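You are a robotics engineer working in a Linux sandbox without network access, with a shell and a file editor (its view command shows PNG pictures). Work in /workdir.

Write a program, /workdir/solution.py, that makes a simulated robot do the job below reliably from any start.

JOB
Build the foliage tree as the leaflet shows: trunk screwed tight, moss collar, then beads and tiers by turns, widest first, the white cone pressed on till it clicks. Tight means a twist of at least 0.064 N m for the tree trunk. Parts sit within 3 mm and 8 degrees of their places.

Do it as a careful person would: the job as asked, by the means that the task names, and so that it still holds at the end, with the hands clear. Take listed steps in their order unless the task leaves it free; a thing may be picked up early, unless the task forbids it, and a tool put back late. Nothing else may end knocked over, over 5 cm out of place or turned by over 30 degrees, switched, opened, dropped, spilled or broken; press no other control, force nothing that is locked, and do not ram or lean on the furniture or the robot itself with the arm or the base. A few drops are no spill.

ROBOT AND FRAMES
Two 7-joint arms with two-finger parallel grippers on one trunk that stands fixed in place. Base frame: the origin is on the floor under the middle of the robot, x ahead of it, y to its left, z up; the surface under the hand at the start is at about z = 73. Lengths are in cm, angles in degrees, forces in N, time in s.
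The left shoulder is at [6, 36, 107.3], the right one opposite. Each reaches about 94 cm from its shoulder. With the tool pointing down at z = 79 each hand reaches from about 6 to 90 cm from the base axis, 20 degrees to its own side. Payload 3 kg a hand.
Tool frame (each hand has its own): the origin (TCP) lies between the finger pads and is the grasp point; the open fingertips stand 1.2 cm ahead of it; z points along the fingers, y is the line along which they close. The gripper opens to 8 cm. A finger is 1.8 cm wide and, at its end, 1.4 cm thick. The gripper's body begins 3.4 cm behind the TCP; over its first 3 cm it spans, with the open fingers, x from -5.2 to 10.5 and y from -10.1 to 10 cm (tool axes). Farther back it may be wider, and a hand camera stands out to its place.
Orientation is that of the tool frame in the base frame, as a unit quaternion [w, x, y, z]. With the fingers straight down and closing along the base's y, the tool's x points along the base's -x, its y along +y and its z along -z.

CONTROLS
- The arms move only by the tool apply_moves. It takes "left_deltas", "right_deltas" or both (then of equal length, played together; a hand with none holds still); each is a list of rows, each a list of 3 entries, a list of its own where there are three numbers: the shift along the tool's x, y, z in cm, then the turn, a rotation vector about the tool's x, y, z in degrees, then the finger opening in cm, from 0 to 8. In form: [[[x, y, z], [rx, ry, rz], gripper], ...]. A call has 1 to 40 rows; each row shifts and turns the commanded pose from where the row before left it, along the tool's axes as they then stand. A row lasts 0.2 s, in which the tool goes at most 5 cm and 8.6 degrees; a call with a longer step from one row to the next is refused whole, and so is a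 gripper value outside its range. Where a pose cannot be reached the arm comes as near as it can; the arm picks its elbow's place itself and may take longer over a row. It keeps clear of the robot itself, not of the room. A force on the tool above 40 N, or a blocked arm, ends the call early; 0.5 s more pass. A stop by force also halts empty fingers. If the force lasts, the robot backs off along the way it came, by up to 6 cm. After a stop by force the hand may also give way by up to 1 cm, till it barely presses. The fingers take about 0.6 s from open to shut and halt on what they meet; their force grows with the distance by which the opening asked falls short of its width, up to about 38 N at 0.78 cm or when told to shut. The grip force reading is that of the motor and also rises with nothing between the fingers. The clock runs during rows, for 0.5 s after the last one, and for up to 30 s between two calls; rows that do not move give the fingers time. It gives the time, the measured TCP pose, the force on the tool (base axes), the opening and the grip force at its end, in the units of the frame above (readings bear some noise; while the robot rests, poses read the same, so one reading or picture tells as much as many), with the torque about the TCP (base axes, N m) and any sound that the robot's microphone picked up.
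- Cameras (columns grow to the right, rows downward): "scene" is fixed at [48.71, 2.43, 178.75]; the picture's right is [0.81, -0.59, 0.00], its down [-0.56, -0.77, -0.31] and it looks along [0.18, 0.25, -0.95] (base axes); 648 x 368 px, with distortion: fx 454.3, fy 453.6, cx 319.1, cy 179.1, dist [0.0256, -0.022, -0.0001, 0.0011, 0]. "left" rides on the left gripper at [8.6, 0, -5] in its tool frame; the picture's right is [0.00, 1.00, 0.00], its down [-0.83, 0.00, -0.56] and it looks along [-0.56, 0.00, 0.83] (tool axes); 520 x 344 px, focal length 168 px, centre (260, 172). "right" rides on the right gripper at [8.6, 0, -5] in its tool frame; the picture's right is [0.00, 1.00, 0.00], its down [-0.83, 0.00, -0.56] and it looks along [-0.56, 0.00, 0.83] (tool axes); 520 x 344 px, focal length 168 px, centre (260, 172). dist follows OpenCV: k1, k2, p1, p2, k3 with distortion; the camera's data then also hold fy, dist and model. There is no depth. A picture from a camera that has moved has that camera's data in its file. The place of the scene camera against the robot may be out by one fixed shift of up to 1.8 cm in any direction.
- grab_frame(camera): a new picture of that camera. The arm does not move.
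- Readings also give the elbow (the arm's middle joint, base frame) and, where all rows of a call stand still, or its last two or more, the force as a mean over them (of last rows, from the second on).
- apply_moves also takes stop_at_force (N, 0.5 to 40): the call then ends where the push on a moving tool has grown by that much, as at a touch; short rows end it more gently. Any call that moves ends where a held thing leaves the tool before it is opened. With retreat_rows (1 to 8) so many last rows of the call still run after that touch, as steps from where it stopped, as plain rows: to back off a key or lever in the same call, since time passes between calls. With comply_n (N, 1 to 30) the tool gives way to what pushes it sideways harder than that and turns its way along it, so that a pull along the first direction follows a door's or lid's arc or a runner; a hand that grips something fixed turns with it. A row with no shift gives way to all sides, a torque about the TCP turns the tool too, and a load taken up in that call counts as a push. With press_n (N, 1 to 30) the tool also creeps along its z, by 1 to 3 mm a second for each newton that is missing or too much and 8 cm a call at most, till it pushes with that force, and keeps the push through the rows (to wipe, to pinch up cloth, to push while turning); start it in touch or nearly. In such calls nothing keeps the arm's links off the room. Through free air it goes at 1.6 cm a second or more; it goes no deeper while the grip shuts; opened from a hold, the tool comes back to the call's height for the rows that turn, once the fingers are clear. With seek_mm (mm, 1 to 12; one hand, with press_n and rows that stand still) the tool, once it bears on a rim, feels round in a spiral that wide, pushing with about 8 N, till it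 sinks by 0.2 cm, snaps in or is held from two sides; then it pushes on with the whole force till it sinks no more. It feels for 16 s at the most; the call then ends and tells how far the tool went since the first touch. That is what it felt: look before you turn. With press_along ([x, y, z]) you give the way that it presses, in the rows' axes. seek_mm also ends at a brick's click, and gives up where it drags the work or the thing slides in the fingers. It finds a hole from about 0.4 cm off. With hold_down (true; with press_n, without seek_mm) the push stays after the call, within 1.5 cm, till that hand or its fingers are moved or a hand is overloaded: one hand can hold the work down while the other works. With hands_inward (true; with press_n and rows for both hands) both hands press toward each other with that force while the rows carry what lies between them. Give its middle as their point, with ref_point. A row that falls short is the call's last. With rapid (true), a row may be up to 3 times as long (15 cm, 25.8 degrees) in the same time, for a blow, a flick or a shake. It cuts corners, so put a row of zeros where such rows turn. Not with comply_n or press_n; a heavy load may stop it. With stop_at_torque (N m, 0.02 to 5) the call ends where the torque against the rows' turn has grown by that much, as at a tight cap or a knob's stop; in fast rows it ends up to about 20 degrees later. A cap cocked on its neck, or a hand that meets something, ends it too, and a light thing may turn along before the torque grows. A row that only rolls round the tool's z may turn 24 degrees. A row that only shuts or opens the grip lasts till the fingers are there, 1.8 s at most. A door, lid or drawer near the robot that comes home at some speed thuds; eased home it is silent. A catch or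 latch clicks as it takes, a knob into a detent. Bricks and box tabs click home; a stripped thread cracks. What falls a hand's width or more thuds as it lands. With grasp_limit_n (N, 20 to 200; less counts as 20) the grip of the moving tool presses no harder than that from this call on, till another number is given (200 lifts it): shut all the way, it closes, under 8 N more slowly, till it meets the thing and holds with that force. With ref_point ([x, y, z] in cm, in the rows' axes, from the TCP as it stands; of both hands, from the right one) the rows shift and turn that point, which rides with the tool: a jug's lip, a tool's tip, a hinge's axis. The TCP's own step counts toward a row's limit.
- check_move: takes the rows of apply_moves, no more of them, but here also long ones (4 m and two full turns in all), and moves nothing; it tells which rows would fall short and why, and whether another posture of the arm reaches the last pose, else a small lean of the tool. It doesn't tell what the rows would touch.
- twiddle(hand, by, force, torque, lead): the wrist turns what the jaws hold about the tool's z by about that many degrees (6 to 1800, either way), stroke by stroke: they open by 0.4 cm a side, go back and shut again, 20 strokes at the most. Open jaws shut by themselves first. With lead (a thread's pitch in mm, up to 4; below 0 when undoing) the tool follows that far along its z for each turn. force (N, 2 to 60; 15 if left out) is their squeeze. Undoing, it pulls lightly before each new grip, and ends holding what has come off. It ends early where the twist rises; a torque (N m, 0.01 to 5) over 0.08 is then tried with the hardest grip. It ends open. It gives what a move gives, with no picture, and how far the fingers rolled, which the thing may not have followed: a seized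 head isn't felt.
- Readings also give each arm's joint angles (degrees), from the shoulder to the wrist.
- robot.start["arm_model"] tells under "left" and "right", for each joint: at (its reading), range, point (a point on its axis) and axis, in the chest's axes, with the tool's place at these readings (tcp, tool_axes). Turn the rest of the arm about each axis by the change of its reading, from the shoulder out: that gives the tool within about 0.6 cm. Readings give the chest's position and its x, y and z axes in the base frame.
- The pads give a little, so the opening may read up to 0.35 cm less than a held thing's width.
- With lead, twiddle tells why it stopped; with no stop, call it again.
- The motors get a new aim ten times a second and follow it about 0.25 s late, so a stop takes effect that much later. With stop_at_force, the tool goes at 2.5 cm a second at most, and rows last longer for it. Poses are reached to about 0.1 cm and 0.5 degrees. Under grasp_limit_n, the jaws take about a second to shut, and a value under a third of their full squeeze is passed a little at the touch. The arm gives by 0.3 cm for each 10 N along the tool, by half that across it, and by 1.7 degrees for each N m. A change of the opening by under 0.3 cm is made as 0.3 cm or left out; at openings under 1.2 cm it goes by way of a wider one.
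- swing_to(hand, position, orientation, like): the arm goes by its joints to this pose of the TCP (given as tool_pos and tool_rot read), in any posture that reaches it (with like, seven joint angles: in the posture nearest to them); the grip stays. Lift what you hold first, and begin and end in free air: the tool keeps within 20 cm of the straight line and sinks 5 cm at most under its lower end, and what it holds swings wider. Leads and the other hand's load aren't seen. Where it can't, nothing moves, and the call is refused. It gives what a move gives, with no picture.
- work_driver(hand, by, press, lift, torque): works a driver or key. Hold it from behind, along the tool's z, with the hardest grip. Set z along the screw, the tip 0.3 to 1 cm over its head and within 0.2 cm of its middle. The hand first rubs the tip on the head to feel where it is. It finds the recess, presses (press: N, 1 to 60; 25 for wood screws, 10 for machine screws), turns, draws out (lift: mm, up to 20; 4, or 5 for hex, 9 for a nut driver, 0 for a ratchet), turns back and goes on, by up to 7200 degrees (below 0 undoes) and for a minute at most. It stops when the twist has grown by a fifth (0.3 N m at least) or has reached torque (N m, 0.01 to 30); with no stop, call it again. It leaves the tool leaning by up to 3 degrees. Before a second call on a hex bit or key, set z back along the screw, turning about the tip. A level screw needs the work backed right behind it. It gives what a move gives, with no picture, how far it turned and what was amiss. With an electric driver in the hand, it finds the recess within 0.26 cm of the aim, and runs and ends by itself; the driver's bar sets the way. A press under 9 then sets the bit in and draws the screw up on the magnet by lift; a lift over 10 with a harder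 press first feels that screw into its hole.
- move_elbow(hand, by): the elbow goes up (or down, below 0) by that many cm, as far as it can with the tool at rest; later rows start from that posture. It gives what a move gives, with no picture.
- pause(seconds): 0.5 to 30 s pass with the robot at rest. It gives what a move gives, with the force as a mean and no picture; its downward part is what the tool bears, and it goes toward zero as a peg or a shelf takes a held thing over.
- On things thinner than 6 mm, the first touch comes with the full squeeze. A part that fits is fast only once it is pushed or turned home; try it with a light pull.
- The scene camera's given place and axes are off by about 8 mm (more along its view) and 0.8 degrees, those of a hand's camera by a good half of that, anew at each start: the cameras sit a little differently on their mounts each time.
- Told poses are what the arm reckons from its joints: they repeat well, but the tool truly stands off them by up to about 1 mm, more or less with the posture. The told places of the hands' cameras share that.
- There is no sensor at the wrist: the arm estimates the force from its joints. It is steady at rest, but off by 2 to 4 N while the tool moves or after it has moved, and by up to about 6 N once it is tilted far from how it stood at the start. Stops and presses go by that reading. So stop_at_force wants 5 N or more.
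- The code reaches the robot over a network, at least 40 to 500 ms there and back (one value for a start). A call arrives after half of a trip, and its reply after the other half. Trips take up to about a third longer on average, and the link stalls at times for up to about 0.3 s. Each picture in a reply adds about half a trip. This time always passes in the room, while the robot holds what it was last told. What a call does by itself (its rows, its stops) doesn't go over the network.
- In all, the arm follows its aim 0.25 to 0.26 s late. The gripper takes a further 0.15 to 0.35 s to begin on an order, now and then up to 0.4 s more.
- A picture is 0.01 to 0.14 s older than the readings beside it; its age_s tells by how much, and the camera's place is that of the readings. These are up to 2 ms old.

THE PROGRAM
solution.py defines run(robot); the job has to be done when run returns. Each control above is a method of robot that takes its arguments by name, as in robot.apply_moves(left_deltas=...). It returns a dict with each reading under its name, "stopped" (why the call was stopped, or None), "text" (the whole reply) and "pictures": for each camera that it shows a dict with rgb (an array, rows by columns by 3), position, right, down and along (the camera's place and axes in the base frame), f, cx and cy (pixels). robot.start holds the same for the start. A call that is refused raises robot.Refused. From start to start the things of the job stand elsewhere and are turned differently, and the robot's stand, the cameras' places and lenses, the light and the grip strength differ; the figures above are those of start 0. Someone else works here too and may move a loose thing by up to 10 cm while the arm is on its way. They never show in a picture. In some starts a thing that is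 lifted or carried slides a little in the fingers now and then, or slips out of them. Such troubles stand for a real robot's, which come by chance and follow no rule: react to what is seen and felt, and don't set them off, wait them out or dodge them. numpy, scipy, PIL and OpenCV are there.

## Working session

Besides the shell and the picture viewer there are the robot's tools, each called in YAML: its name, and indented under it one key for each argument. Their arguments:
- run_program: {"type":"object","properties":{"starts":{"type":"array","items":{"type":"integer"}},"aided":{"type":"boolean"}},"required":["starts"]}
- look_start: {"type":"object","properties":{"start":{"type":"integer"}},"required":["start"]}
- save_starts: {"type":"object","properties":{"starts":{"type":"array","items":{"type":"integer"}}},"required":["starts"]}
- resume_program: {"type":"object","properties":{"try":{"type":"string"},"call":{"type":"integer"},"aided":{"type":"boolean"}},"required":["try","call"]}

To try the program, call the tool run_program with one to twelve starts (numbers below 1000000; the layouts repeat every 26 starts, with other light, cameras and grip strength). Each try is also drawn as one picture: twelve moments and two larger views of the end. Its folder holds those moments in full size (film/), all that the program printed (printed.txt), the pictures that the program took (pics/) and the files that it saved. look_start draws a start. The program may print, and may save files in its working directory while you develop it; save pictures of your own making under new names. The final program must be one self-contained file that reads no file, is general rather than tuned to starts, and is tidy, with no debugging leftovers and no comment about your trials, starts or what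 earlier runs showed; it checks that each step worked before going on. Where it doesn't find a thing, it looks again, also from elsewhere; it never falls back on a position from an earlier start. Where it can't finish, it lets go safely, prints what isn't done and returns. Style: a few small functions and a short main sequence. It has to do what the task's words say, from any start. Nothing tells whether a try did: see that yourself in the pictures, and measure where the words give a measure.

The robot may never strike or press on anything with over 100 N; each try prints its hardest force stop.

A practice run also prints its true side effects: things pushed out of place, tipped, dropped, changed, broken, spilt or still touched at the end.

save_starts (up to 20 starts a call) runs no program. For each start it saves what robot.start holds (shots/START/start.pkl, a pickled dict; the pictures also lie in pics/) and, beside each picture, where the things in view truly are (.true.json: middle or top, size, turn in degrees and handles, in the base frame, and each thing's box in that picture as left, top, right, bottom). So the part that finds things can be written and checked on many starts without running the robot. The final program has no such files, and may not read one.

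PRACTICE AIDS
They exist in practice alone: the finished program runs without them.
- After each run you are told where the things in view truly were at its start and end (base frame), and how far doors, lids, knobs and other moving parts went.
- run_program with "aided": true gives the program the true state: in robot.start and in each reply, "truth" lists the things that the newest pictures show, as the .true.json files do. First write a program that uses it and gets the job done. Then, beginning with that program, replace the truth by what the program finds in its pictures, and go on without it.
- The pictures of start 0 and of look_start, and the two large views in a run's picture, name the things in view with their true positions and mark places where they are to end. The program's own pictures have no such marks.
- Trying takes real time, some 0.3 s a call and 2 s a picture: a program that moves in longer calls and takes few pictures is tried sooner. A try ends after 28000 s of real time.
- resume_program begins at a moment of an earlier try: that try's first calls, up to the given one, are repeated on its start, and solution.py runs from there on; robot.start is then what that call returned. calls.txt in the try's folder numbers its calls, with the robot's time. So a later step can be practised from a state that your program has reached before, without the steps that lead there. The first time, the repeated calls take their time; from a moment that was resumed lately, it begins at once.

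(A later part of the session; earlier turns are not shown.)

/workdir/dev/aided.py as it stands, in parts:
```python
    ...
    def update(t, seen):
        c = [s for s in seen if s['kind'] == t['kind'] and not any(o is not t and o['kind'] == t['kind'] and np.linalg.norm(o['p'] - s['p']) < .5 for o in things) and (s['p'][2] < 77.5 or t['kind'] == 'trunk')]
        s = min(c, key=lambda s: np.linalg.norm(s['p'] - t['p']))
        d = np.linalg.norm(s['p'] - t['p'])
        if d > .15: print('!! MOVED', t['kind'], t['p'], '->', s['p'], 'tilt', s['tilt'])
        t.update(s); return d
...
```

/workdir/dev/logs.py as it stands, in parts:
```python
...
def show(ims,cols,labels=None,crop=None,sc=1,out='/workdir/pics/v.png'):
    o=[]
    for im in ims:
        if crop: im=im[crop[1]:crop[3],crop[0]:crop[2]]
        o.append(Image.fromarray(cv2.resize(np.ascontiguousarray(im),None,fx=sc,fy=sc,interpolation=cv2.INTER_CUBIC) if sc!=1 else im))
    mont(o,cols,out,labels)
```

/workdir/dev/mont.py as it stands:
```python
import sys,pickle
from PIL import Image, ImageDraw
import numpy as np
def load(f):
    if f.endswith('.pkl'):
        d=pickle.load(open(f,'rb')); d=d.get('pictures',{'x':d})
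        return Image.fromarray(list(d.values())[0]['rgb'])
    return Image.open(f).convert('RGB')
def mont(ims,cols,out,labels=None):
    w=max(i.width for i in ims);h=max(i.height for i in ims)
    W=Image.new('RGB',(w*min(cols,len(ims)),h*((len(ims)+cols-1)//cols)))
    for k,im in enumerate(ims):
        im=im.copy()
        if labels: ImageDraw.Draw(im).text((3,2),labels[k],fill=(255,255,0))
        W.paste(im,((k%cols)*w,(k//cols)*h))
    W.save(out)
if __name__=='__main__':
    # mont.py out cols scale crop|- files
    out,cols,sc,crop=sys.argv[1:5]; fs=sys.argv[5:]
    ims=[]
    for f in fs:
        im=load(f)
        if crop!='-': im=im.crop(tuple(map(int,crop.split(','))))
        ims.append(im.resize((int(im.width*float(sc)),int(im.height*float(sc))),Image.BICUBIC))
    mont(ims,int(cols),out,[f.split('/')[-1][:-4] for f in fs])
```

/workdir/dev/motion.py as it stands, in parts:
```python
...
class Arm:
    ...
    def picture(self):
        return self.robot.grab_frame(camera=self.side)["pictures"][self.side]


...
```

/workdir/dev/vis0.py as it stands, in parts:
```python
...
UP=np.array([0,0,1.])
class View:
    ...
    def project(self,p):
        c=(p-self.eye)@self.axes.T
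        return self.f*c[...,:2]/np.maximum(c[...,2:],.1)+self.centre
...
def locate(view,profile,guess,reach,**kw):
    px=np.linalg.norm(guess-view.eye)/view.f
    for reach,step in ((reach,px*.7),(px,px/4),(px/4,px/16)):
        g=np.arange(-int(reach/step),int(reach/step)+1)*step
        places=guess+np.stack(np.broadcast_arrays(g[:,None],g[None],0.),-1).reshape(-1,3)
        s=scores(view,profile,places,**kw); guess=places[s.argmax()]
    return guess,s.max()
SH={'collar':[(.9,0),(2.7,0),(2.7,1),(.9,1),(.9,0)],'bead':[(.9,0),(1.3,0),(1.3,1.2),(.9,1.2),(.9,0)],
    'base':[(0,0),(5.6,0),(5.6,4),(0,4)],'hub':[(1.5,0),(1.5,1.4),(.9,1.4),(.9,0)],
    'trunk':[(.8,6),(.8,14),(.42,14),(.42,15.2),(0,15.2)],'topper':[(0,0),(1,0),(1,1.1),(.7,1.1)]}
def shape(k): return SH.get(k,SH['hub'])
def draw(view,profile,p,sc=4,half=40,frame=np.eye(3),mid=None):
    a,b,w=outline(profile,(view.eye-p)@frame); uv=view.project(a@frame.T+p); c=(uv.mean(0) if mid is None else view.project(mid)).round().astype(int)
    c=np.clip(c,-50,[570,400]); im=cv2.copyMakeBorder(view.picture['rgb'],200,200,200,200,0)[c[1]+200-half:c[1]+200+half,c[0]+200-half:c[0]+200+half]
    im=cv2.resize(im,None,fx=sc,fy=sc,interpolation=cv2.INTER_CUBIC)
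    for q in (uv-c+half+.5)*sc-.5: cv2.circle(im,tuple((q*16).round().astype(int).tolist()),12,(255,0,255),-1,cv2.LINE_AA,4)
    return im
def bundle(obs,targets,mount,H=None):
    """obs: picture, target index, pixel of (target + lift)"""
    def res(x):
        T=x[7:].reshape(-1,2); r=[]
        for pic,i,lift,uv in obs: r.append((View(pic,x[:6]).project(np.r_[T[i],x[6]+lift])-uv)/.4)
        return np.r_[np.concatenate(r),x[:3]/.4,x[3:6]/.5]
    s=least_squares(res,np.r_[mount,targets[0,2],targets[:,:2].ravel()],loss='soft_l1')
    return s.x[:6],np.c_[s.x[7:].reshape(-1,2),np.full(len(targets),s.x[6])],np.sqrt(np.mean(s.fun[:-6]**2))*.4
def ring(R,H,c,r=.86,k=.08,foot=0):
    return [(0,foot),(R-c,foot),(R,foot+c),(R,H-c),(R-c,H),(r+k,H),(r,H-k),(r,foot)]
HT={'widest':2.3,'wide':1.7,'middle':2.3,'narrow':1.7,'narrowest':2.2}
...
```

```bash
cd /workdir/dev && cat >> logs.py <<'E'
_load=load
def load(run):
    L=_load(run)
    H=[e for e in L if e['cam']=='left']
    A=np.concatenate([np.c_[e['rot'],np.eye(3)] for e in H]); y=np.concatenate([e['pic']['position']-e['pos'] for e in H])
    x,*_=np.linalg.lstsq(A,y,rcond=None)
    for e in H: e['pic']['position']=np.array(e['pic']['position'])-x[3:]
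    return L
E
cat > vis1.py <<'E'
from vis0 import *
P=dict(blur=.6,eps=12,wg=3,wb=1,wi=.5,gap=1.,power=.7,crease=0)
def feat(rgb):
    r,g,b=np.log(cv2.GaussianBlur(rgb.astype(np.float32),(0,0),P['blur'])+P['eps']).transpose(2,0,1)
    return np.dstack([P['wg']*(g-r),P['wb']*(b-g),P['wi']*g])
def sample(self,uv):
    key=tuple(P[k] for k in ('blur','eps','wg','wb','wi'))
    if self.picture.get('key')!=key: self.picture['flt']=feat(self.picture['rgb']); self.picture['key']=key
    return cv2.remap(self.picture['flt'],uv.astype(np.float32),None,cv2.INTER_CUBIC,borderMode=cv2.BORDER_REPLICATE)
View.sample=sample
def loc(v,sh,g,reach,gap=None): return locate(v,sh,g,reach,gap=gap or P['gap'],power=P['power'],crease=P['crease'])
def calib(L,idx):
    T=np.array([[67.2,40,74.1]]); mount=np.zeros(6); sh=SH['collar']
    for it,(reach,gap) in enumerate(((1.5,3),(.4,2),(.2,None))):
        obs=[]
        for j in idx:
            v=View(L[j]['pic'],mount); p,s=loc(v,sh,T[0],reach,gap); obs.append((L[j]['pic'],0,.7,v.project(p+.7*UP)))
        mount,T,rms=bundle(obs,T,mount)
    return mount,T,rms
E
cat > c2.py <<'E'
from logs import *
from vis1 import *
D={s:load(f'011_start{s}')[:19] for s in range(101,113) if s!=110}
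def ev(name):
    o=[calib(L,range(11,19)) for L in D.values()]
    T=np.array([t[0] for m,t,r in o]); print(name,'rms',np.array([r for m,t,r in o]),'T',T.mean(0),T.std(0))
for c in (.12,.17,.22):
    SH['collar']=ring(2.7,1,c,.86,.1); ev(f'c{c}')
SH['collar']=ring(2.7,1,.17,.86,.1)
for k,vals in dict(wi=(0,.2,1),gap=(1.5,2),power=(.5,1),eps=(30,80)).items():
    old=P[k]
    for x in vals: P[k]=x; ev(f'{k}={x}')
    P[k]=old
SH['collar']=ring(2.7,1,.17,.86,.1)[:5]+[(0,1)]; ev('nohole')
E
time python c2.py
```

```text
c0.12 rms [0.24 0.33 0.28 0.11 0.39 0.11 0.17 0.09 0.34 0.13 0.21] T [67.2  40.01 74.14] [0.03 0.04 0.23]
c0.17 rms [0.2  0.35 0.33 0.08 0.47 0.09 0.18 0.1  0.32 0.12 0.49] T [67.21 40.   74.09] [0.03 0.04 0.22]
c0.22 rms [0.21 0.37 0.4  0.1  0.48 0.1  0.18 0.11 0.3  0.12 0.23] T [67.21 40.   74.06] [0.03 0.04 0.22]
wi=0 rms [0.21 0.58 0.35 0.1  0.46 0.11 0.21 0.09 0.32 0.12 0.65] T [67.21 40.   74.08] [0.03 0.04 0.2 ]
wi=0.2 rms [0.22 0.56 0.34 0.08 0.47 0.09 0.2  0.11 0.28 0.12 0.6 ] T [67.21 40.   74.08] [0.03 0.04 0.2 ]
wi=1 rms [0.2  0.95 0.43 0.11 0.43 0.08 0.19 0.11 0.32 0.12 0.35] T [67.21 40.01 74.09] [0.03 0.04 0.21]
gap=1.5 rms [0.19 0.29 0.23 0.09 0.41 0.12 0.17 0.1  0.3  0.12 0.43] T [67.21 40.   74.09] [0.03 0.05 0.23]
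gap=2 rms [0.19 0.24 0.19 0.07 0.42 0.13 0.17 0.12 0.28 0.13 0.26] T [67.21 40.   74.09] [0.03 0.05 0.24]
power=0.5 rms [0.2  0.35 0.29 0.09 0.39 0.1  0.17 0.11 0.31 0.11 0.17] T [67.21 40.   74.1 ] [0.03 0.04 0.23]
power=1 rms [0.2  1.21 0.36 0.08 0.46 0.09 0.15 0.11 0.37 0.11 0.58] T [67.21 40.   74.09] [0.03 0.05 0.18]
eps=30 rms [0.2  0.97 0.31 0.1  0.45 0.11 0.19 0.11 0.31 0.12 0.99] T [67.2  40.   74.07] [0.03 0.04 0.18]
eps=80 rms [0.18 0.83 0.18 0.1  0.51 0.11 0.21 0.13 0.32 0.11 0.76] T [67.21 40.   74.06] [0.04 0.05 0.18]
nohole rms [0.22 0.93 0.41 0.1  0.51 0.08 0.23 0.11 0.32 0.13 0.79] T [67.21 40.01 74.08] [0.03 0.04 0.21]
real	0m32.078s
user	0m34.548s
sys	0m1.193s
```

```bash
cd /workdir/dev && cat >> vis1.py <<'E'
def bundle2(obs,T,mount):
    def res(x):
        return np.r_[np.concatenate([(View(pic,x[:6]).project(np.r_[x[6:8],74.1+lift])-uv)/.3 for pic,i,lift,uv in obs]),x[:3]/.4,x[3:6]/.4]
    s=least_squares(res,np.r_[mount,T[0,:2]],loss='soft_l1')
    return s.x[:6],np.array([[*s.x[6:8],74.1]]),np.sqrt(np.mean(s.fun[:-6]**2))*.3
def calib2(L,idx):
    T=np.array([[67.2,40,74.1]]); mount=np.zeros(6); sh=SH['collar']
    for it,(reach,gap) in enumerate(((1.5,3),(.4,2),(.2,1.5))):
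        obs=[]
        for j in idx:
            v=View(L[j]['pic'],mount); p,s=loc(v,sh,T[0],reach,gap); obs.append((L[j]['pic'],0,.7,v.project(p+.7*UP)))
        mount,T,rms=bundle2(obs,T,mount)
    return mount,T,rms
SH['collar']=ring(2.7,1,.17,.86,.1); P.update(gap=1.5,power=.5)
E
cat > c2.py <<'E'
from logs import *
from vis1 import *
M={}
for s in range(101,113):
    if s==110: continue
    L=load(f'011_start{s}'); m,T,rms=calib2(L,[3,4,6,9,11,12,13,14,16,17,18,19,20]); M[s]=m; print(s,m,T,'%.2f'%rms)
pickle.dump(M,open('mounts.pkl','wb'))
E
python c2.py
cat > c4.py <<'E'
from logs import *
from vis1 import *
M=pickle.load(open('mounts.pkl','rb'))
E=[]
for s in M:
    for run in [f'011_start{s}']+([f'010_start{s}'] if s<104 else []):
        for e in load(run):
            w=e['tag'].split()
            if w[0] in('look','open') and w[1]!='collar' or e['tag']=='look collar':
                t=min([t for t in e['things'] if t['kind']==w[1]],key=lambda t:np.linalg.norm(t['p']-e['pos']))
                if t['tilt']<2 and np.linalg.norm(t['p'][:2]-e['pos'][:2])<2: E.append(dict(s=s,tag=w[0],kind=w[1],view=View(e['pic'],M[s]),p=np.r_[t['p'][:2],74.1]))
def ev(kinds,sh,name,reach=.8,verbose=False):
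    R=[];S=[]
    for e in E:
        if e['kind'] in kinds and e['tag']=='look':
            p,sc=loc(e['view'],sh(e['kind']),e['p'],reach); d=(p-e['p'])[:2]; a=(e['view'].eye-e['p'])[:2]; a/=np.linalg.norm(a)
            R.append([d@a,a[0]*d[1]-a[1]*d[0]]); S.append(sc)
            if verbose and np.linalg.norm(d)>.2: print('   ',e['s'],e['kind'],np.array(R[-1]))
    R=np.array(R); print(name,len(R),'bias',np.median(R,0),'std',R.std(0),'max %.2f'%np.linalg.norm(R,axis=1).max(),'score %.3f min %.3f'%(np.mean(S),np.min(S)))
if __name__=='__main__':
    ev(['collar'],shape,'collar'); ev(['base'],shape,'base')
    for c in (.05,.1,.15,.2): ev(['bead'],lambda k:ring(1.3,1.2,c),f'bead {c}'); ev(['bead'],lambda k:ring(1.3,1.2,c)[:5]+[(0,1.2)],f'bead nohole {c}')
    for k in HT: ev([k],shape,k,verbose=True)
    for r in (.35,.4):
      for c in (0,.15): ev(['trunk'],lambda k:[(.8,6),(.8,14-c),(.8-c-1e-3,14),(r,14),(r,15.1),(r-.1,15.2),(0,15.2)],f'trunk {r} {c}')
    for h in (1.1,1.3,1.5):
        ev(['topper'],lambda k:[(0,0),(1.05,0),(1.05,h)],f'ferrule {h}')
        ev(['topper'],lambda k:[(0,0),(.95,0),(1.05,.1),(1.05,h),(.5,h+.05),(.9,h+.7),(1.05,h+1.3),(.7,3.7),(0,4.2)],f'topper {h}')
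E
python c4.py
```

```text
101 [-0.16 -0.09 -0.06  0.22 -0.01 -0.13] [[67.18 40.02 74.1 ]] 0.20
102 [-0.16 -0.59  0.05 -0.16 -0.1   0.21] [[67.26 39.99 74.1 ]] 0.25
103 [ 0.11  0.36  0.4  -0.11  0.44  0.65] [[67.21 40.08 74.1 ]] 0.14
104 [-0.06  0.    0.18 -0.15  0.53  0.26] [[67.19 40.01 74.1 ]] 0.13
105 [ 0.22 -0.29  0.39  0.27 -0.11  0.3 ] [[67.14 39.97 74.1 ]] 0.30
106 [ 0.5  -0.71  0.24  0.23 -0.57  0.01] [[67.21 39.97 74.1 ]] 0.11
107 [-0.55  0.1  -0.12  0.28 -0.09 -0.06] [[67.21 39.99 74.1 ]] 0.14
108 [ 0.27 -0.32  0.23  0.11 -0.21  0.64] [[67.24 39.91 74.1 ]] 0.11
109 [-0.17  0.26 -0.4   0.05 -0.33  0.5 ] [[67.18 40.02 74.1 ]] 0.23
111 [ 0.58  0.24  0.08 -0.3  -0.06  0.25] [[67.23 40.02 74.1 ]] 0.11
112 [-0.01 -0.03 -0.53  0.75  0.09 -0.18] [[67.2  40.04 74.1 ]] 0.13
collar 14 bias [0.02 0.  ] std [0.05 0.04] max 0.12 score 0.893 min 0.797
base 11 bias [-0.13 -0.01] std [0.04 0.07] max 0.24 score 0.547 min 0.516
bead 0.05 56 bias [ 0.02 -0.  ] std [0.06 0.06] max 0.16 score 0.640 min 0.536
bead nohole 0.05 56 bias [ 0.02 -0.  ] std [0.06 0.06] max 0.17 score 0.642 min 0.536
bead 0.1 56 bias [ 0.02 -0.  ] std [0.06 0.06] max 0.17 score 0.657 min 0.560
bead nohole 0.1 56 bias [ 0.02 -0.  ] std [0.06 0.06] max 0.17 score 0.664 min 0.564
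bead 0.15 56 bias [0.02 0.  ] std [0.06 0.06] max 0.16 score 0.669 min 0.571
bead nohole 0.15 56 bias [0.01 0.  ] std [0.06 0.06] max 0.16 score 0.679 min 0.576
bead 0.2 56 bias [0.02 0.  ] std [0.06 0.06] max 0.16 score 0.675 min 0.576
bead nohole 0.2 56 bias [ 0.01 -0.  ] std [0.06 0.06] max 0.16 score 0.687 min 0.582
    103 widest [0.26 0.11]
    103 widest [ 0.28 -0.02]
widest 14 bias [ 0.07 -0.02] std [0.08 0.07] max 0.29 score 0.598 min 0.532
    103 wide [-0.01  0.25]
    103 wide [-0.15  0.15]
wide 14 bias [-0.04  0.02] std [0.06 0.08] max 0.25 score 0.635 min 0.581
    103 middle [0.21 0.22]
middle 15 bias [0.07 0.03] std [0.06 0.08] max 0.30 score 0.670 min 0.607
    103 narrow [0.16 0.14]
narrow 14 bias [ 0.09 -0.02] std [0.05 0.07] max 0.22 score 0.694 min 0.635
    108 narrowest [-0.23  0.14]
narrowest 14 bias [-0.15  0.02] std [0.04 0.07] max 0.27 score 0.755 min 0.712
trunk 0.35 0 14 bias [0.02 0.01] std [0.24 0.05] max 0.59 score 0.760 min 0.642
trunk 0.35 0.15 14 bias [-0.03  0.01] std [0.19 0.05] max 0.64 score 0.763 min 0.648
trunk 0.4 0 14 bias [-0.16  0.01] std [0.27 0.05] max 0.58 score 0.753 min 0.638
trunk 0.4 0.15 14 bias [-0.08  0.02] std [0.24 0.05] max 0.64 score 0.754 min 0.649
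ferrule 1.1 16 bias [-0.1   0.02] std [0.15 0.07] max 0.72 score 0.778 min 0.704
topper 1.1 16 bias [-0.13  0.01] std [0.06 0.06] max 0.23 score 0.637 min 0.592
ferrule 1.3 16 bias [-0.09  0.02] std [0.05 0.06] max 0.18 score 0.774 min 0.695
topper 1.3 16 bias [-0.03  0.01] std [0.06 0.05] max 0.17 score 0.635 min 0.587
ferrule 1.5 16 bias [-0.07  0.01] std [0.04 0.06] max 0.17 score 0.767 min 0.679
topper 1.5 16 bias [0.06 0.  ] std [0.04 0.05] max 0.16 score 0.619 min 0.564
```

```bash
cd /workdir/dev && cat > c5.py <<'E'
from logs import *
from vis1 import *
M=pickle.load(open('mounts.pkl','rb'))
E=[]
for s in M:
    for run in [f'011_start{s}']+([f'010_start{s}'] if s<104 else []):
        for e in load(run):
            if e['tag']=='look trunk' or e['tag'].startswith('placed') and 'topper' not in e['tag'] or e['tag'] in('carried bead','carried collar') and abs(e['pos'][1]-27.5)<1:
                t=[t for t in e['things'] if t['kind']=='trunk']
                if t: E.append(dict(s=s,tag=e['tag'],view=View(e['pic'],M[s]),p=np.r_[t[0]['p'][:2],t[0]['z'][1]-15.2]))
def ev(sh,name,reach=.8,verbose=False,**kw):
    R=[];S=[];ims=[];lab=[]
    for e in E:
        p,sc=locate(e['view'],sh,e['p'],reach,**{**dict(gap=P['gap'],power=P['power'],crease=0),**kw}); d=(p-e['p'])[:2]; a=(e['view'].eye-e['p'])[:2]; a/=np.linalg.norm(a)
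        R.append([d@a,a[0]*d[1]-a[1]*d[0]]); S.append(sc)
        if verbose: ims.append(draw(e['view'],sh,p,sc=3,half=26,mid=p+14*UP)); lab.append(f"{e['s']} {e['tag'][-9:]} {R[-1][0]:.2f}")
    if verbose: show(ims[:60],12,lab)
    R=np.array(R); print(name,len(R),'bias',np.median(R,0),'std',R.std(0),'max %.2f'%np.linalg.norm(R,axis=1).max(),'score %.3f min %.3f'%(np.mean(S),np.min(S)))
def tr(r=.38,c=.15,lo=13,sh=14,k=.1): return [(.8,lo),(.8,sh-c),(.8-c,sh),(r,sh),(r,15.2-k),(r-k,15.2),(0,15.2)]
if __name__=='__main__':
    for lo in (11,13):
        for r in (.33,.38,.43): ev(tr(r,lo=lo),f'{lo} {r}')
    ev(tr(),'gap1',gap=1); ev(tr(),'crease',crease=.3)
    ev(tr(),'v',verbose=True)
E
python c5.py
```

```text
11 0.33 65 bias [-0.    0.01] std [0.16 0.09] max 0.74 score 0.808 min 0.630
11 0.38 65 bias [0.02 0.01] std [0.19 0.08] max 0.78 score 0.803 min 0.622
11 0.43 65 bias [0.04 0.  ] std [0.24 0.12] max 0.87 score 0.787 min 0.595
13 0.33 65 bias [0.01 0.01] std [0.18 0.06] max 1.01 score 0.748 min 0.554
13 0.38 65 bias [0.02 0.01] std [0.17 0.07] max 0.81 score 0.743 min 0.549
13 0.43 65 bias [0.05 0.01] std [0.23 0.09] max 1.26 score 0.727 min 0.542
gap1 65 bias [0.05 0.  ] std [0.15 0.07] max 0.77 score 0.637 min 0.489
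crease 65 bias [0.01 0.01] std [0.17 0.07] max 0.81 score 0.699 min 0.533
v 65 bias [0.02 0.01] std [0.17 0.07] max 0.81 score 0.743 min 0.549
```

View /workdir/pics/v.png

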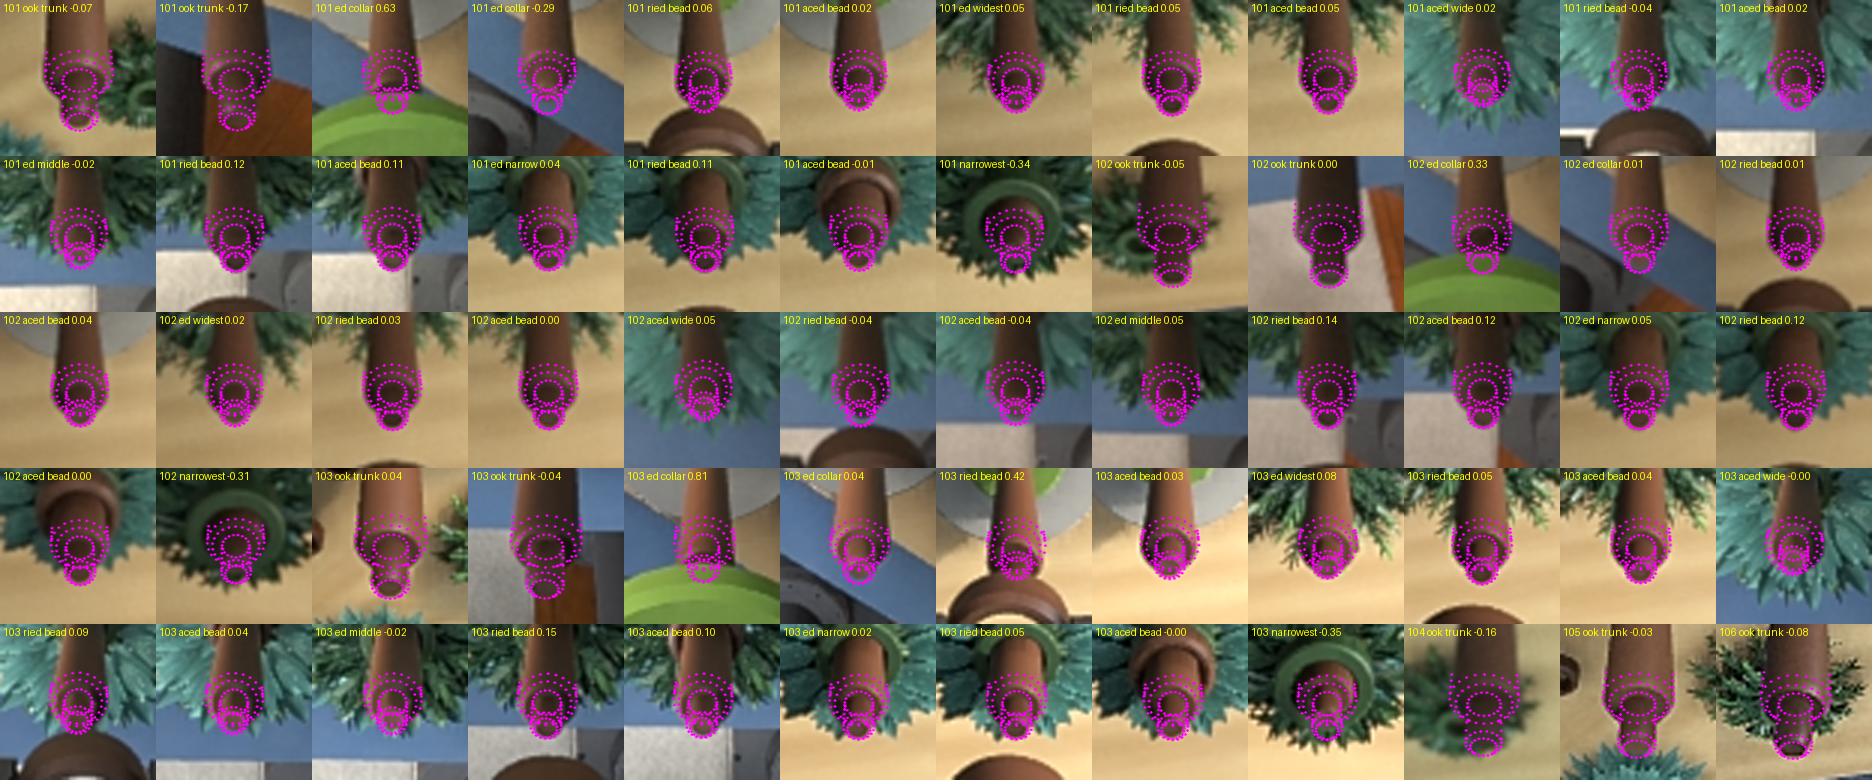

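```bash
cd /workdir/dev && cat > c6.py <<'E'
from logs import *
from vis0 import *
M=pickle.load(open('mounts.pkl','rb'))
def feat(rgb):
    r,g,b=np.log(cv2.GaussianBlur(rgb.astype(np.float32),(0,0),.6)+12).transpose(2,0,1); return np.dstack([g-r,b-g,g])
S={}
t=np.linspace(0,6.28,24,endpoint=False); C=np.c_[np.cos(t),np.sin(t),0*t]
def rings(p,rs,h): return np.concatenate([np.r_[p[:2],74.1+h]+r*C for r in rs])
for s in M:
    L=load(f'011_start{s}')
    for i in (7,2,21,33):
        e=L[i]; v=View(e['pic'],M[s]); F=feat(e['pic']['rgb'])
        def get(X):
            uv=v.project(X); ok=(uv>2).all(1)&(uv<[517,215]).all(1); uv=uv[ok].round().astype(int); return F[uv[:,1],uv[:,0]]
        gx,gy=np.meshgrid(np.arange(61,92,1.),np.arange(-13,68,1.)); X=np.c_[gx.ravel(),gy.ravel(),gx.ravel()*0+74.1]
        B=np.median(get(X),0); S.setdefault('boardabs',[]).append(B[None])
        free=np.ones(len(X),bool)
        for th in e['things']:
            k=th['kind']; p=th['p']; R={'widest':7.5,'wide':6.4,'middle':5.3,'narrow':4.3,'narrowest':3.3,'base':8,'trunk':16,'collar':2.7,'topper':3}.get(k,1.3)
            free&=np.linalg.norm(X[:,:2]-p[:2],axis=1)>R+1.5
            if k in('widest','middle','narrowest'): d={'green':rings(p,[.55*R,.7*R],1.3)}
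            elif k in('wide','narrow'): d={'teal':rings(p,[.55*R,.7*R],1)}
            elif k=='collar': d={'lime':rings(p,[1.6,2.1],1)}
            elif k=='bead': d={'bead':rings(p,[.9,1.1],.8),'beadhole':rings(p,[.3],.8)}
            elif k=='base': d={'grey':rings(p,[3,4.5],4)}
            elif k=='trunk': d={'trunk':np.concatenate([rings(p,[.3],h) for h in (6,9,12)]),'holder':rings(p,[1.6],3)}
            elif k=='topper': d={'white':rings(p,[.3],3)}; a=v.eye-p; a[2]=0; a/=np.linalg.norm(a); d['gold']=np.r_[p[:2],74.9]+a+.1*C
            for c,Y in d.items(): S.setdefault(c,[]).append(get(Y)-B)
        S.setdefault('board',[]).append(get(X[free])-B)
        S.setdefault('table',[]).append(get(np.r_[np.c_[np.full(40,57),np.linspace(-13,68,40),np.full(40,73)],np.c_[np.linspace(60,92,40),np.full(40,-17),np.full(40,73)]])-B)
for c,a in S.items():
    a=np.concatenate(a); print(c.ljust(9),*[np.percentile(a[:,j],[2,16,50,84,98]) for j in range(3)])
E
python c6.py
```

```text
boardabs  [-0.16 -0.14 -0.12 -0.1  -0.06] [-0.34 -0.33 -0.28 -0.25 -0.23] [4.99 5.07 5.17 5.24 5.31]
lime      [0.25 0.31 0.33 0.35 0.36] [-0.44 -0.42 -0.4  -0.37 -0.31] [-0.11 -0.08 -0.03  0.02  0.05]
bead      [-0.24 -0.16 -0.11 -0.07 -0.03] [-0.16 -0.05  0.01  0.07  0.13] [-1.58 -1.1  -0.78 -0.53 -0.3 ]
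beadhole  [-0.1  -0.04 -0.01  0.01  0.02] [-0.01  0.02  0.04  0.07  0.1 ] [-1.12 -0.85 -0.66 -0.5  -0.37]
green     [0.05 0.14 0.28 0.37 0.47] [-0.16 -0.07 -0.01  0.06  0.11] [-1.32 -0.91 -0.62 -0.3  -0.05]
teal      [0.17 0.38 0.51 0.56 0.62] [0.1  0.17 0.2  0.21 0.23] [-0.63 -0.39 -0.22 -0.1   0.02]
trunk     [-0.28 -0.25 -0.21 -0.19 -0.17] [-0.08 -0.02  0.    0.03  0.06] [-0.97 -0.84 -0.73 -0.53 -0.3 ]
holder    [-0.26 -0.18 -0.13 -0.11 -0.1 ] [-0.25 -0.2  -0.16 -0.1   0.  ] [-0.92 -0.58 -0.27 -0.17 -0.04]
white     [0.05 0.08 0.11 0.15 0.18] [0.13 0.17 0.21 0.23 0.26] [-0.78 -0.59 -0.37 -0.15  0.11]
gold      [-0.25 -0.21 -0.15 -0.07 -0.03] [-0.74 -0.62 -0.46 -0.22 -0.1 ] [-0.66 -0.62 -0.53 -0.37 -0.27]
grey      [0.1  0.11 0.12 0.13 0.13] [0.21 0.22 0.23 0.24 0.25] [-0.14 -0.08 -0.02  0.03  0.09]
board     [-0.03 -0.02 -0.    0.01  0.04] [-0.06 -0.03  0.    0.03  0.06] [-0.22 -0.04  0.13  0.22  0.3 ]
table     [0.25 0.3  0.35 0.37 0.39] [0.42 0.45 0.49 0.51 0.53] [-0.56 -0.47 -0.33 -0.07  0.07]
```

```bash
cd /workdir/dev && cat > c7.py <<'E'
from logs import *
for s,k,y in ((109,'bead',21.7),(110,'collar',40)):
    L=load(f'011_start{s}'); last=None
    for i,e in enumerate(L):
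        c=[t for t in e['things'] if t['kind']==k and abs(t['p'][1]-y)<.2]
        moved=[t for t in e['things'] if t['kind']==k and (abs(t['p'][1]-17.9)<.2 or abs(t['p'][1]-43.2)<.2)]
        if moved: print(s,i,L[i-1]['tag'],L[i-1]['pos'],'->',e['tag'],e['pos']); break
E
python c7.py; cat ../runs/010_start101/calls.txt | head -5; ls ../runs/010_start101; grep -h -B3 -A1 "left the tool" ../runs/*/printed.txt | cut -c1-170
```

```text
109 41 look bead [79.65 21.79 80.06] -> hover bead [ 72.31   3.   100.97]
110 16 low -170 30 [67.23 39.95 81.12] -> low -90 0 [67.16 40.1  80.86]
1 2.9 s apply_moves
2 5.2 s apply_moves
3 5.5 s grab_frame
4 7.8 s apply_moves
5 8.0 s grab_frame
calls.txt
film
film.png
log.pkl
pics
printed.txt
solution.py
  #73 112s apply l [85.49, 30.52, 101.02] gap 2.02 gf 41.2 F [3.0, 2.3, 0.9] q [0, 50, 12, 53, -18, 72, -121] 
CARRY [70. 63.] room 3.1 low [ -23.   49.   -0.   98.   -0.   23. -179.]
  #74 115s swing l [70.08, 62.96, 101.03] gap 2.02 gf 41.4 F [3.6, 0.8, 0.9] q [-24, 24, 1, 98, -1, 48, -178] 
  #75 116s apply l [70.06, 62.98, 90.46] gap 0.0 gf 27.7 F [2.2, 3.2, 2.3] q [-24, 32, 2, 102, -2, 36, -177] heard: thud | stopped in row 4 (left hand): the held thing le
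  held carried topper loc [-5.41  1.36 14.64] tilt 95 gap 0.0
--
  #20 30s swing l [65.04, -1.04, 101.0] gap 2.34 gf 39.8 F [1.1, 1.5, -1.4] q [31, 26, 6, 93, -26, 58, -94] 
  #21 32s apply l [65.05, -1.25, 76.88] gap 2.34 gf 39.9 F [-1.6, 0.3, -0.7] q [34, 49, 0, 93, -34, 36, -82] 
  held carried bead loc [-0.63 -0.11  2.09] tilt 0 gap 2.34
  #23 32s apply l [65.09, -1.08, 76.81] gap 1.34 gf 0.0 F [-0.5, 1.0, -0.7] q [34, 49, 1, 93, -34, 35, -82] stopped in row 1 (left hand): the held thing left the tool; th
  #24 34s apply l [65.08, -1.07, 76.8] gap 4.24 gf 0.1 F [-0.6, 0.9, -0.7] q [34, 49, 1, 93, -34, 35, -82] 
--
  #235 386s apply l [81.68, 11.26, 77.3] gap 4.56 gf 0.0 F [1.0, 2.4, 0.9] q [19, 61, -1, 75, -4, 24, -170] 
  #237 388s apply l [81.67, 11.26, 77.28] gap 2.61 gf 40.2 F [0.8, 0.9, 0.6] q [18, 61, 0, 75, -4, 24, -170] 
  held shut middle loc [-0.66 -0.05  1.87] tilt 0 gap 2.61
  #239 390s apply l [81.67, 11.25, 92.07] gap 0.0 gf 29.2 F [0.1, 1.5, -0.6] q [18, 45, 0, 80, -3, 35, -171] stopped in row 5 (left hand): the held thing left the tool; t
CARRY [67.7 27.4] room 9.8 low [  12.   18.   -4.  126.   -5.   17. -167.]
```

```bash
cd /workdir/dev && cat > vis2.py <<'E'
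import numpy as np, cv2
from scipy.spatial.transform import Rotation
from scipy.stats import qmc
import vis0
UP=np.array([0,0,1.])
P=dict(crease=.5,coh=1,arcs=4,gap=1.5,wi=.5,blur=.6,power=.5)
class View(vis0.View):
    def sample(self,uv):
        key=(P['wi'],P['blur'])
        if self.picture.get('key')!=key:
            r,g,b=np.log(cv2.GaussianBlur(self.picture['rgb'].astype(np.float32),(0,0),P['blur'])+12).transpose(2,0,1)
            self.picture['flt']=np.dstack([3*(g-r),b-g,P['wi']*g]); self.picture['key']=key
        return cv2.remap(self.picture['flt'],uv.astype(np.float32),None,cv2.INTER_LINEAR,borderMode=cv2.BORDER_REPLICATE)
def outline(profile,eye):
    """Strokes (n x 5 points x (r, angle, h)) and their weights."""
    profile=np.array(profile,float); rise=np.diff(profile,axis=0)
    slope=rise[:,1]*eye[0]; level=-rise[:,0]*(eye[1]-profile[:-1,1])-rise[:,1]*profile[:-1,0]
    strokes,weights=[],[]; s=np.linspace(0,1,7)
    for i in range(len(rise)):
        if i:
            n=P['arcs']*2
            for k in range(n):
                t=(k+s)*2*np.pi/n
                facing=np.sum(slope[i-1:i+1,None]*np.cos((t[1:]+t[:-1])/2)+level[i-1:i+1,None]>0,0)
                strokes.append(np.stack(np.broadcast_arrays(profile[i,0],t,profile[i,1]),1)); weights.append(np.array([0,1,P['crease']])[facing]*profile[i,0]*2*np.pi/n/6)
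        if slope[i]>abs(level[i]):
            n=int(1+np.hypot(*rise[i])/2)
            for k in range(n):
                r,h=(profile[i]+(k+s[:,None])/n*rise[i]).T
                for t in np.arccos(-level[i]/slope[i])*np.array([-1,1]):
                    strokes.append(np.stack(np.broadcast_arrays(r,t,h),1)); weights.append(np.full(6,np.hypot(*rise[i])/n/6))
    strokes,weights=np.array(strokes),np.array(weights); keep=weights.sum(1)>0
    return strokes[keep],weights[keep]/weights.sum()
def points(view,profile,H,ends):
    axis=(ends[1]-ends[0])/np.linalg.norm(ends[1]-ends[0]); eye=view.eye-ends[0]; out=eye-(eye@axis)*axis; far=np.linalg.norm(out); out/=far
    st,w=outline(profile,(far,eye@axis)); r,t,h=st.transpose(2,0,1)[...,None]
    radial=r*(np.cos(t)*out+np.sin(t)*np.cross(axis,out))
    return radial,h/H,w
def contrast(view,profile,H,ends,tries,gap):
    radial,h,w=points(view,profile,H,ends)
    uv=view.project(ends[0]+h*(ends[1]-ends[0])+radial); d=np.diff(uv,axis=1); n=gap*d[...,::-1]*[1,-1]/(np.linalg.norm(d,axis=-1,keepdims=True)+1e-9)
    radial,h=((a[:,1:]+a[:,:-1]).reshape(-1,a.shape[-1])/2 for a in (radial,h)); n=n.reshape(-1,2)
    uv=view.project(tries[:,:1]+h*(tries[:,1:]-tries[:,:1])+radial)
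    step=(view.sample(uv+n)-view.sample(uv-n)).reshape(len(tries),*w.shape,3)
    size=np.linalg.norm(step,axis=-1,keepdims=True)+1e-3; step=step*size**(P['power']-1)*w[...,None]
    if P['coh']: return np.linalg.norm(step.sum(2),axis=-1).sum(1)
    return np.linalg.norm(step,axis=-1).sum((1,2))
SC=np.r_[np.zeros((1,6)),2*qmc.Halton(6,scramble=False).random(1200)-1]
def fit(views,profile,H,ends,ways):
    ways=np.array(ways,float); ways=ways[:,None] if ways.ndim==2 else ways
    for spread,gap,n in ((1,2.2,1200),(.3,P['gap'],400),(.1,P['gap'],200),(.03,P['gap'],200)):
        tries=ends+spread*np.tensordot(SC[:n,:len(ways)],ways,1)
        score=np.mean([contrast(v,profile,H,ends,tries,gap) for v in views],0); ends=tries[score.argmax()]
    return ends,score.max()
def draw(view,profile,H,ends,sc=4,half=40,mid=None):
    radial,h,w=points(view,profile,H,ends); X=ends[0]+h*(ends[1]-ends[0])+radial; X=((X[:,1:]+X[:,:-1])/2)[w>0]
    uv=view.project(X); c=(uv.mean(0) if mid is None else view.project(mid)).round().astype(int)
    c=np.clip(c,-50,[570,400]); im=cv2.copyMakeBorder(view.picture['rgb'],200,200,200,200,0)[c[1]+200-half:c[1]+200+half,c[0]+200-half:c[0]+200+half]
    im=cv2.resize(im,None,fx=sc,fy=sc,interpolation=cv2.INTER_CUBIC)
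    for q in (uv-c+half+.5)*sc-.5: cv2.circle(im,tuple((q*16).round().astype(int).tolist()),8,(255,0,255),-1,cv2.LINE_AA,4)
    return im
def disc(R,H,c): return [(0,0),(R-c,0),(R,c),(R,H-c),(R-c,H)]
HUB=[(1.5,.9),(1.5,1.33),(1.43,1.4),(.9,1.4),(.9,.4)]
K={'collar':(disc(2.7,1,.17)+[(.93,1),(.86,0)],1,0),'bead':(disc(1.3,1.2,.17)+[(0,1.2)],1.2,0),'base':(disc(5.6,4,.1)+[(0,4)],4,0),
   'topper':([(0,0),(.95,0),(1.05,.1),(1.05,1.35),(.5,1.4),(.9,2.),(1.05,2.6),(.7,3.7),(0,4.2)],4.2,0),
   **{k:(HUB,1.4,h-1.4) for k,h in vis0.HT.items()}}
E
cat > c4.py <<'E'
from logs import *
from vis2 import *
M=pickle.load(open('mounts.pkl','rb'))
E=[]
for s in M:
    for run in [f'011_start{s}']+([f'010_start{s}'] if s<104 else []):
        for e in load(run):
            w=e['tag'].split()
            if w[0] in('look',):
                t=min([t for t in e['things'] if t['kind']==w[1]],key=lambda t:np.linalg.norm(t['p']-e['pos']))
                if t['tilt']<2 and np.linalg.norm(t['p'][:2]-e['pos'][:2])<2: E.append(dict(s=s,tag=w[0],kind=w[1],view=View(e['pic'],M[s]),p=np.r_[t['p'][:2],74.1]))
XY=np.eye(3)[:2]
def ev(kind,name='',false=True,model=None):
    R=[];S=[];F=[]; prof,H,rest=model or K[kind]
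    for e in [e for e in E if e['kind']==kind][:16]:
        ends=e['p']+np.outer([rest,rest+H],UP)
        p,sc=fit([e['view']],prof,H,ends+[.2,.1,0],.7*XY); d=(p[0]-e['p'])[:2]; a=(e['view'].eye-e['p'])[:2]; a/=np.linalg.norm(a)
        R.append([d@a,a[0]*d[1]-a[1]*d[0]]); S.append(sc)
        if false: F.append(max(fit([e['view']],prof,H,ends+np.r_[o,0],.7*XY)[1] for o in (3*a,[3*a[1],-3*a[0]],[-2*a[1],2*a[0]])))
    R=np.array(R); print(name,kind.ljust(9),'bias',np.median(R,0),'std',R.std(0),'max %.2f'%np.linalg.norm(R,axis=1).max(),'score %.3f min %.3f'%(np.mean(S),np.min(S)),'false mean %.3f max %.3f'%(np.mean(F),max(F)) if F else '')
if __name__=='__main__':
    for ch in (dict(coh=0,crease=0),dict(coh=1,crease=0),dict(coh=1,crease=.7),dict(coh=1,crease=.7,wi=1,arcs=2)):
        P.update(ch); print(P)
        for k in ('collar','bead','topper','widest','wide','narrowest'): ev(k)
E
time python c4.py
```

```text
{'crease': 0, 'coh': 0, 'arcs': 4, 'gap': 1.5, 'wi': 0.5, 'blur': 0.6, 'power': 0.5}
 collar    bias [ 0.02 -0.  ] std [0.05 0.04] max 0.12 score 0.878 min 0.787 false mean 0.312 max 0.341
 bead      bias [0.02 0.01] std [0.04 0.05] max 0.16 score 0.642 min 0.601 false mean 0.302 max 0.369
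 topper    bias [-0.02 -0.  ] std [0.04 0.06] max 0.16 score 0.612 min 0.570 false mean 0.316 max 0.344
 widest    bias [0.06 0.05] std [0.09 0.07] max 0.24 score 0.562 min 0.509 false mean 0.543 max 0.590
 wide      bias [-0.06  0.01] std [0.05 0.11] max 0.26 score 0.602 min 0.561 false mean 0.523 max 0.610
 narrowest bias [-0.16  0.  ] std [0.05 0.07] max 0.27 score 0.732 min 0.696 false mean 0.629 max 0.679
{'crease': 0, 'coh': 1, 'arcs': 4, 'gap': 1.5, 'wi': 0.5, 'blur': 0.6, 'power': 0.5}
 collar    bias [ 0.02 -0.  ] std [0.05 0.04] max 0.13 score 0.877 min 0.784 false mean 0.249 max 0.295
 bead      bias [0.02 0.  ] std [0.04 0.05] max 0.16 score 0.639 min 0.593 false mean 0.227 max 0.335
 topper    bias [-0.05  0.01] std [0.06 0.06] max 0.18 score 0.565 min 0.527 false mean 0.245 max 0.281
 widest    bias [0.08 0.03] std [0.06 0.08] max 0.23 score 0.504 min 0.441 false mean 0.442 max 0.505
 wide      bias [-0.01  0.01] std [0.03 0.11] max 0.23 score 0.553 min 0.524 false mean 0.463 max 0.500
 narrowest bias [-0.15 -0.  ] std [0.06 0.08] max 0.29 score 0.679 min 0.646 false mean 0.522 max 0.597
{'crease': 0.7, 'coh': 1, 'arcs': 4, 'gap': 1.5, 'wi': 0.5, 'blur': 0.6, 'power': 0.5}
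 collar    bias [ 0.09 -0.01] std [0.05 0.03] max 0.17 score 0.797 min 0.759 false mean 0.229 max 0.247
 bead      bias [0.   0.01] std [0.03 0.05] max 0.17 score 0.573 min 0.531 false mean 0.212 max 0.301
 topper    bias [-0.03  0.01] std [0.06 0.06] max 0.16 score 0.563 min 0.519 false mean 0.240 max 0.273
 widest    bias [0.06 0.01] std [0.08 0.06] max 0.29 score 0.462 min 0.413 false mean 0.408 max 0.468
 wide      bias [-0.01  0.03] std [0.14 0.09] max 0.53 score 0.509 min 0.472 false mean 0.408 max 0.449
 narrowest bias [-0.1   0.03] std [0.2  0.25] max 0.72 score 0.563 min 0.504 false mean 0.450 max 0.517
{'crease': 0.7, 'coh': 1, 'arcs': 2, 'gap': 1.5, 'wi': 1, 'blur': 0.6, 'power': 0.5}
 collar    bias [ 0.1  -0.01] std [0.05 0.04] max 0.19 score 0.824 min 0.789 false mean 0.250 max 0.305
 bead      bias [0.05 0.  ] std [0.22 0.06] max 0.56 score 0.624 min 0.560 false mean 0.257 max 0.351
 topper    bias [-0.03  0.  ] std [0.06 0.06] max 0.19 score 0.598 min 0.536 false mean 0.273 max 0.318
 widest    bias [0.08 0.01] std [0.08 0.05] max 0.28 score 0.589 min 0.524 false mean 0.413 max 0.460
 wide      bias [-0.03  0.02] std [0.19 0.09] max 0.72 score 0.624 min 0.562 false mean 0.427 max 0.483
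 narrowest bias [ 0.04 -0.02] std [0.06 0.07] max 0.18 score 0.677 min 0.623 false mean 0.507 max 0.573
real	0m42.482s
user	0m41.164s
sys	0m2.752s
```

```bash
cd /workdir/dev && cat > c8.py <<'E'
from c4 import *
import c4
def ev2(name,prof):
    out=[]
    for kind in ('widest','wide','middle','narrow','narrowest'):
        R=[]; _,H,rest=K[kind]
        for e in [e for e in E if e['kind']==kind]:
            ends=e['p']+np.outer([rest,rest+H],UP)
            p,sc=fit([e['view']],prof,H,ends+[.2,.1,0],.7*XY); d=(p[0]-e['p'])[:2]; a=(e['view'].eye-e['p'])[:2]; a/=np.linalg.norm(a)
            R.append([d@a,a[0]*d[1]-a[1]*d[0]])
        R=np.array(R); out.append('%.2f±%.2f/%.2f'%(np.median(R[:,0]),R[:,0].std(),R[:,1].std()))
    print(name.ljust(34),' | '.join(out))
for ch in (dict(crease=0,wi=.5),dict(crease=1,wi=.5),dict(crease=1,wi=1),dict(crease=1,wi=2),dict(crease=0,wi=1)):
    P.update(ch)
    ev2(f'{ch} hole',[(1.4,1.4),(.9,1.4),(.9,.4)])
    ev2(f'{ch} both',[(1.47,1.2),(1.47,1.4),(.9,1.4),(.9,.4)])
E
time python c8.py
```

```text
{'crease': 0, 'wi': 0.5} hole      0.00±0.06/0.04 | -0.13±0.06/0.08 | 0.01±0.05/0.06 | 0.01±0.06/0.05 | -0.05±0.04/0.06
{'crease': 0, 'wi': 0.5} both      0.05±0.05/0.06 | 0.00±0.04/0.10 | 0.09±0.05/0.07 | 0.10±0.05/0.04 | -0.13±0.05/0.10
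{'crease': 1, 'wi': 0.5} hole      0.11±0.08/0.04 | -0.02±0.04/0.08 | 0.03±0.04/0.07 | 0.10±0.07/0.07 | 0.01±0.05/0.08
{'crease': 1, 'wi': 0.5} both      0.07±0.08/0.06 | -0.02±0.05/0.10 | 0.08±0.05/0.06 | 0.47±0.24/0.05 | -0.06±0.03/0.08
{'crease': 1, 'wi': 1} hole        0.12±0.09/0.04 | -0.00±0.04/0.08 | 0.11±0.06/0.07 | 0.12±0.06/0.05 | 0.08±0.03/0.06
{'crease': 1, 'wi': 1} both        0.08±0.08/0.05 | -0.03±0.03/0.07 | 0.10±0.05/0.06 | 0.25±0.25/0.05 | 0.04±0.03/0.07
{'crease': 1, 'wi': 2} hole        0.13±0.08/0.04 | -0.00±0.04/0.08 | 0.12±0.06/0.07 | 0.13±0.06/0.05 | 0.10±0.03/0.07
{'crease': 1, 'wi': 2} both        0.09±0.08/0.05 | -0.03±0.04/0.07 | 0.10±0.05/0.06 | 0.17±0.27/0.06 | 0.07±0.03/0.06
{'crease': 0, 'wi': 1} hole        0.01±0.07/0.04 | -0.08±0.04/0.08 | 0.01±0.05/0.07 | 0.02±0.05/0.05 | -0.02±0.03/0.06
{'crease': 0, 'wi': 1} both        0.13±0.15/0.05 | -0.01±0.15/0.08 | 0.11±0.05/0.06 | 0.10±0.05/0.05 | -0.11±0.05/0.10
real	0m13.702s
user	0m13.273s
sys	0m0.833s
```

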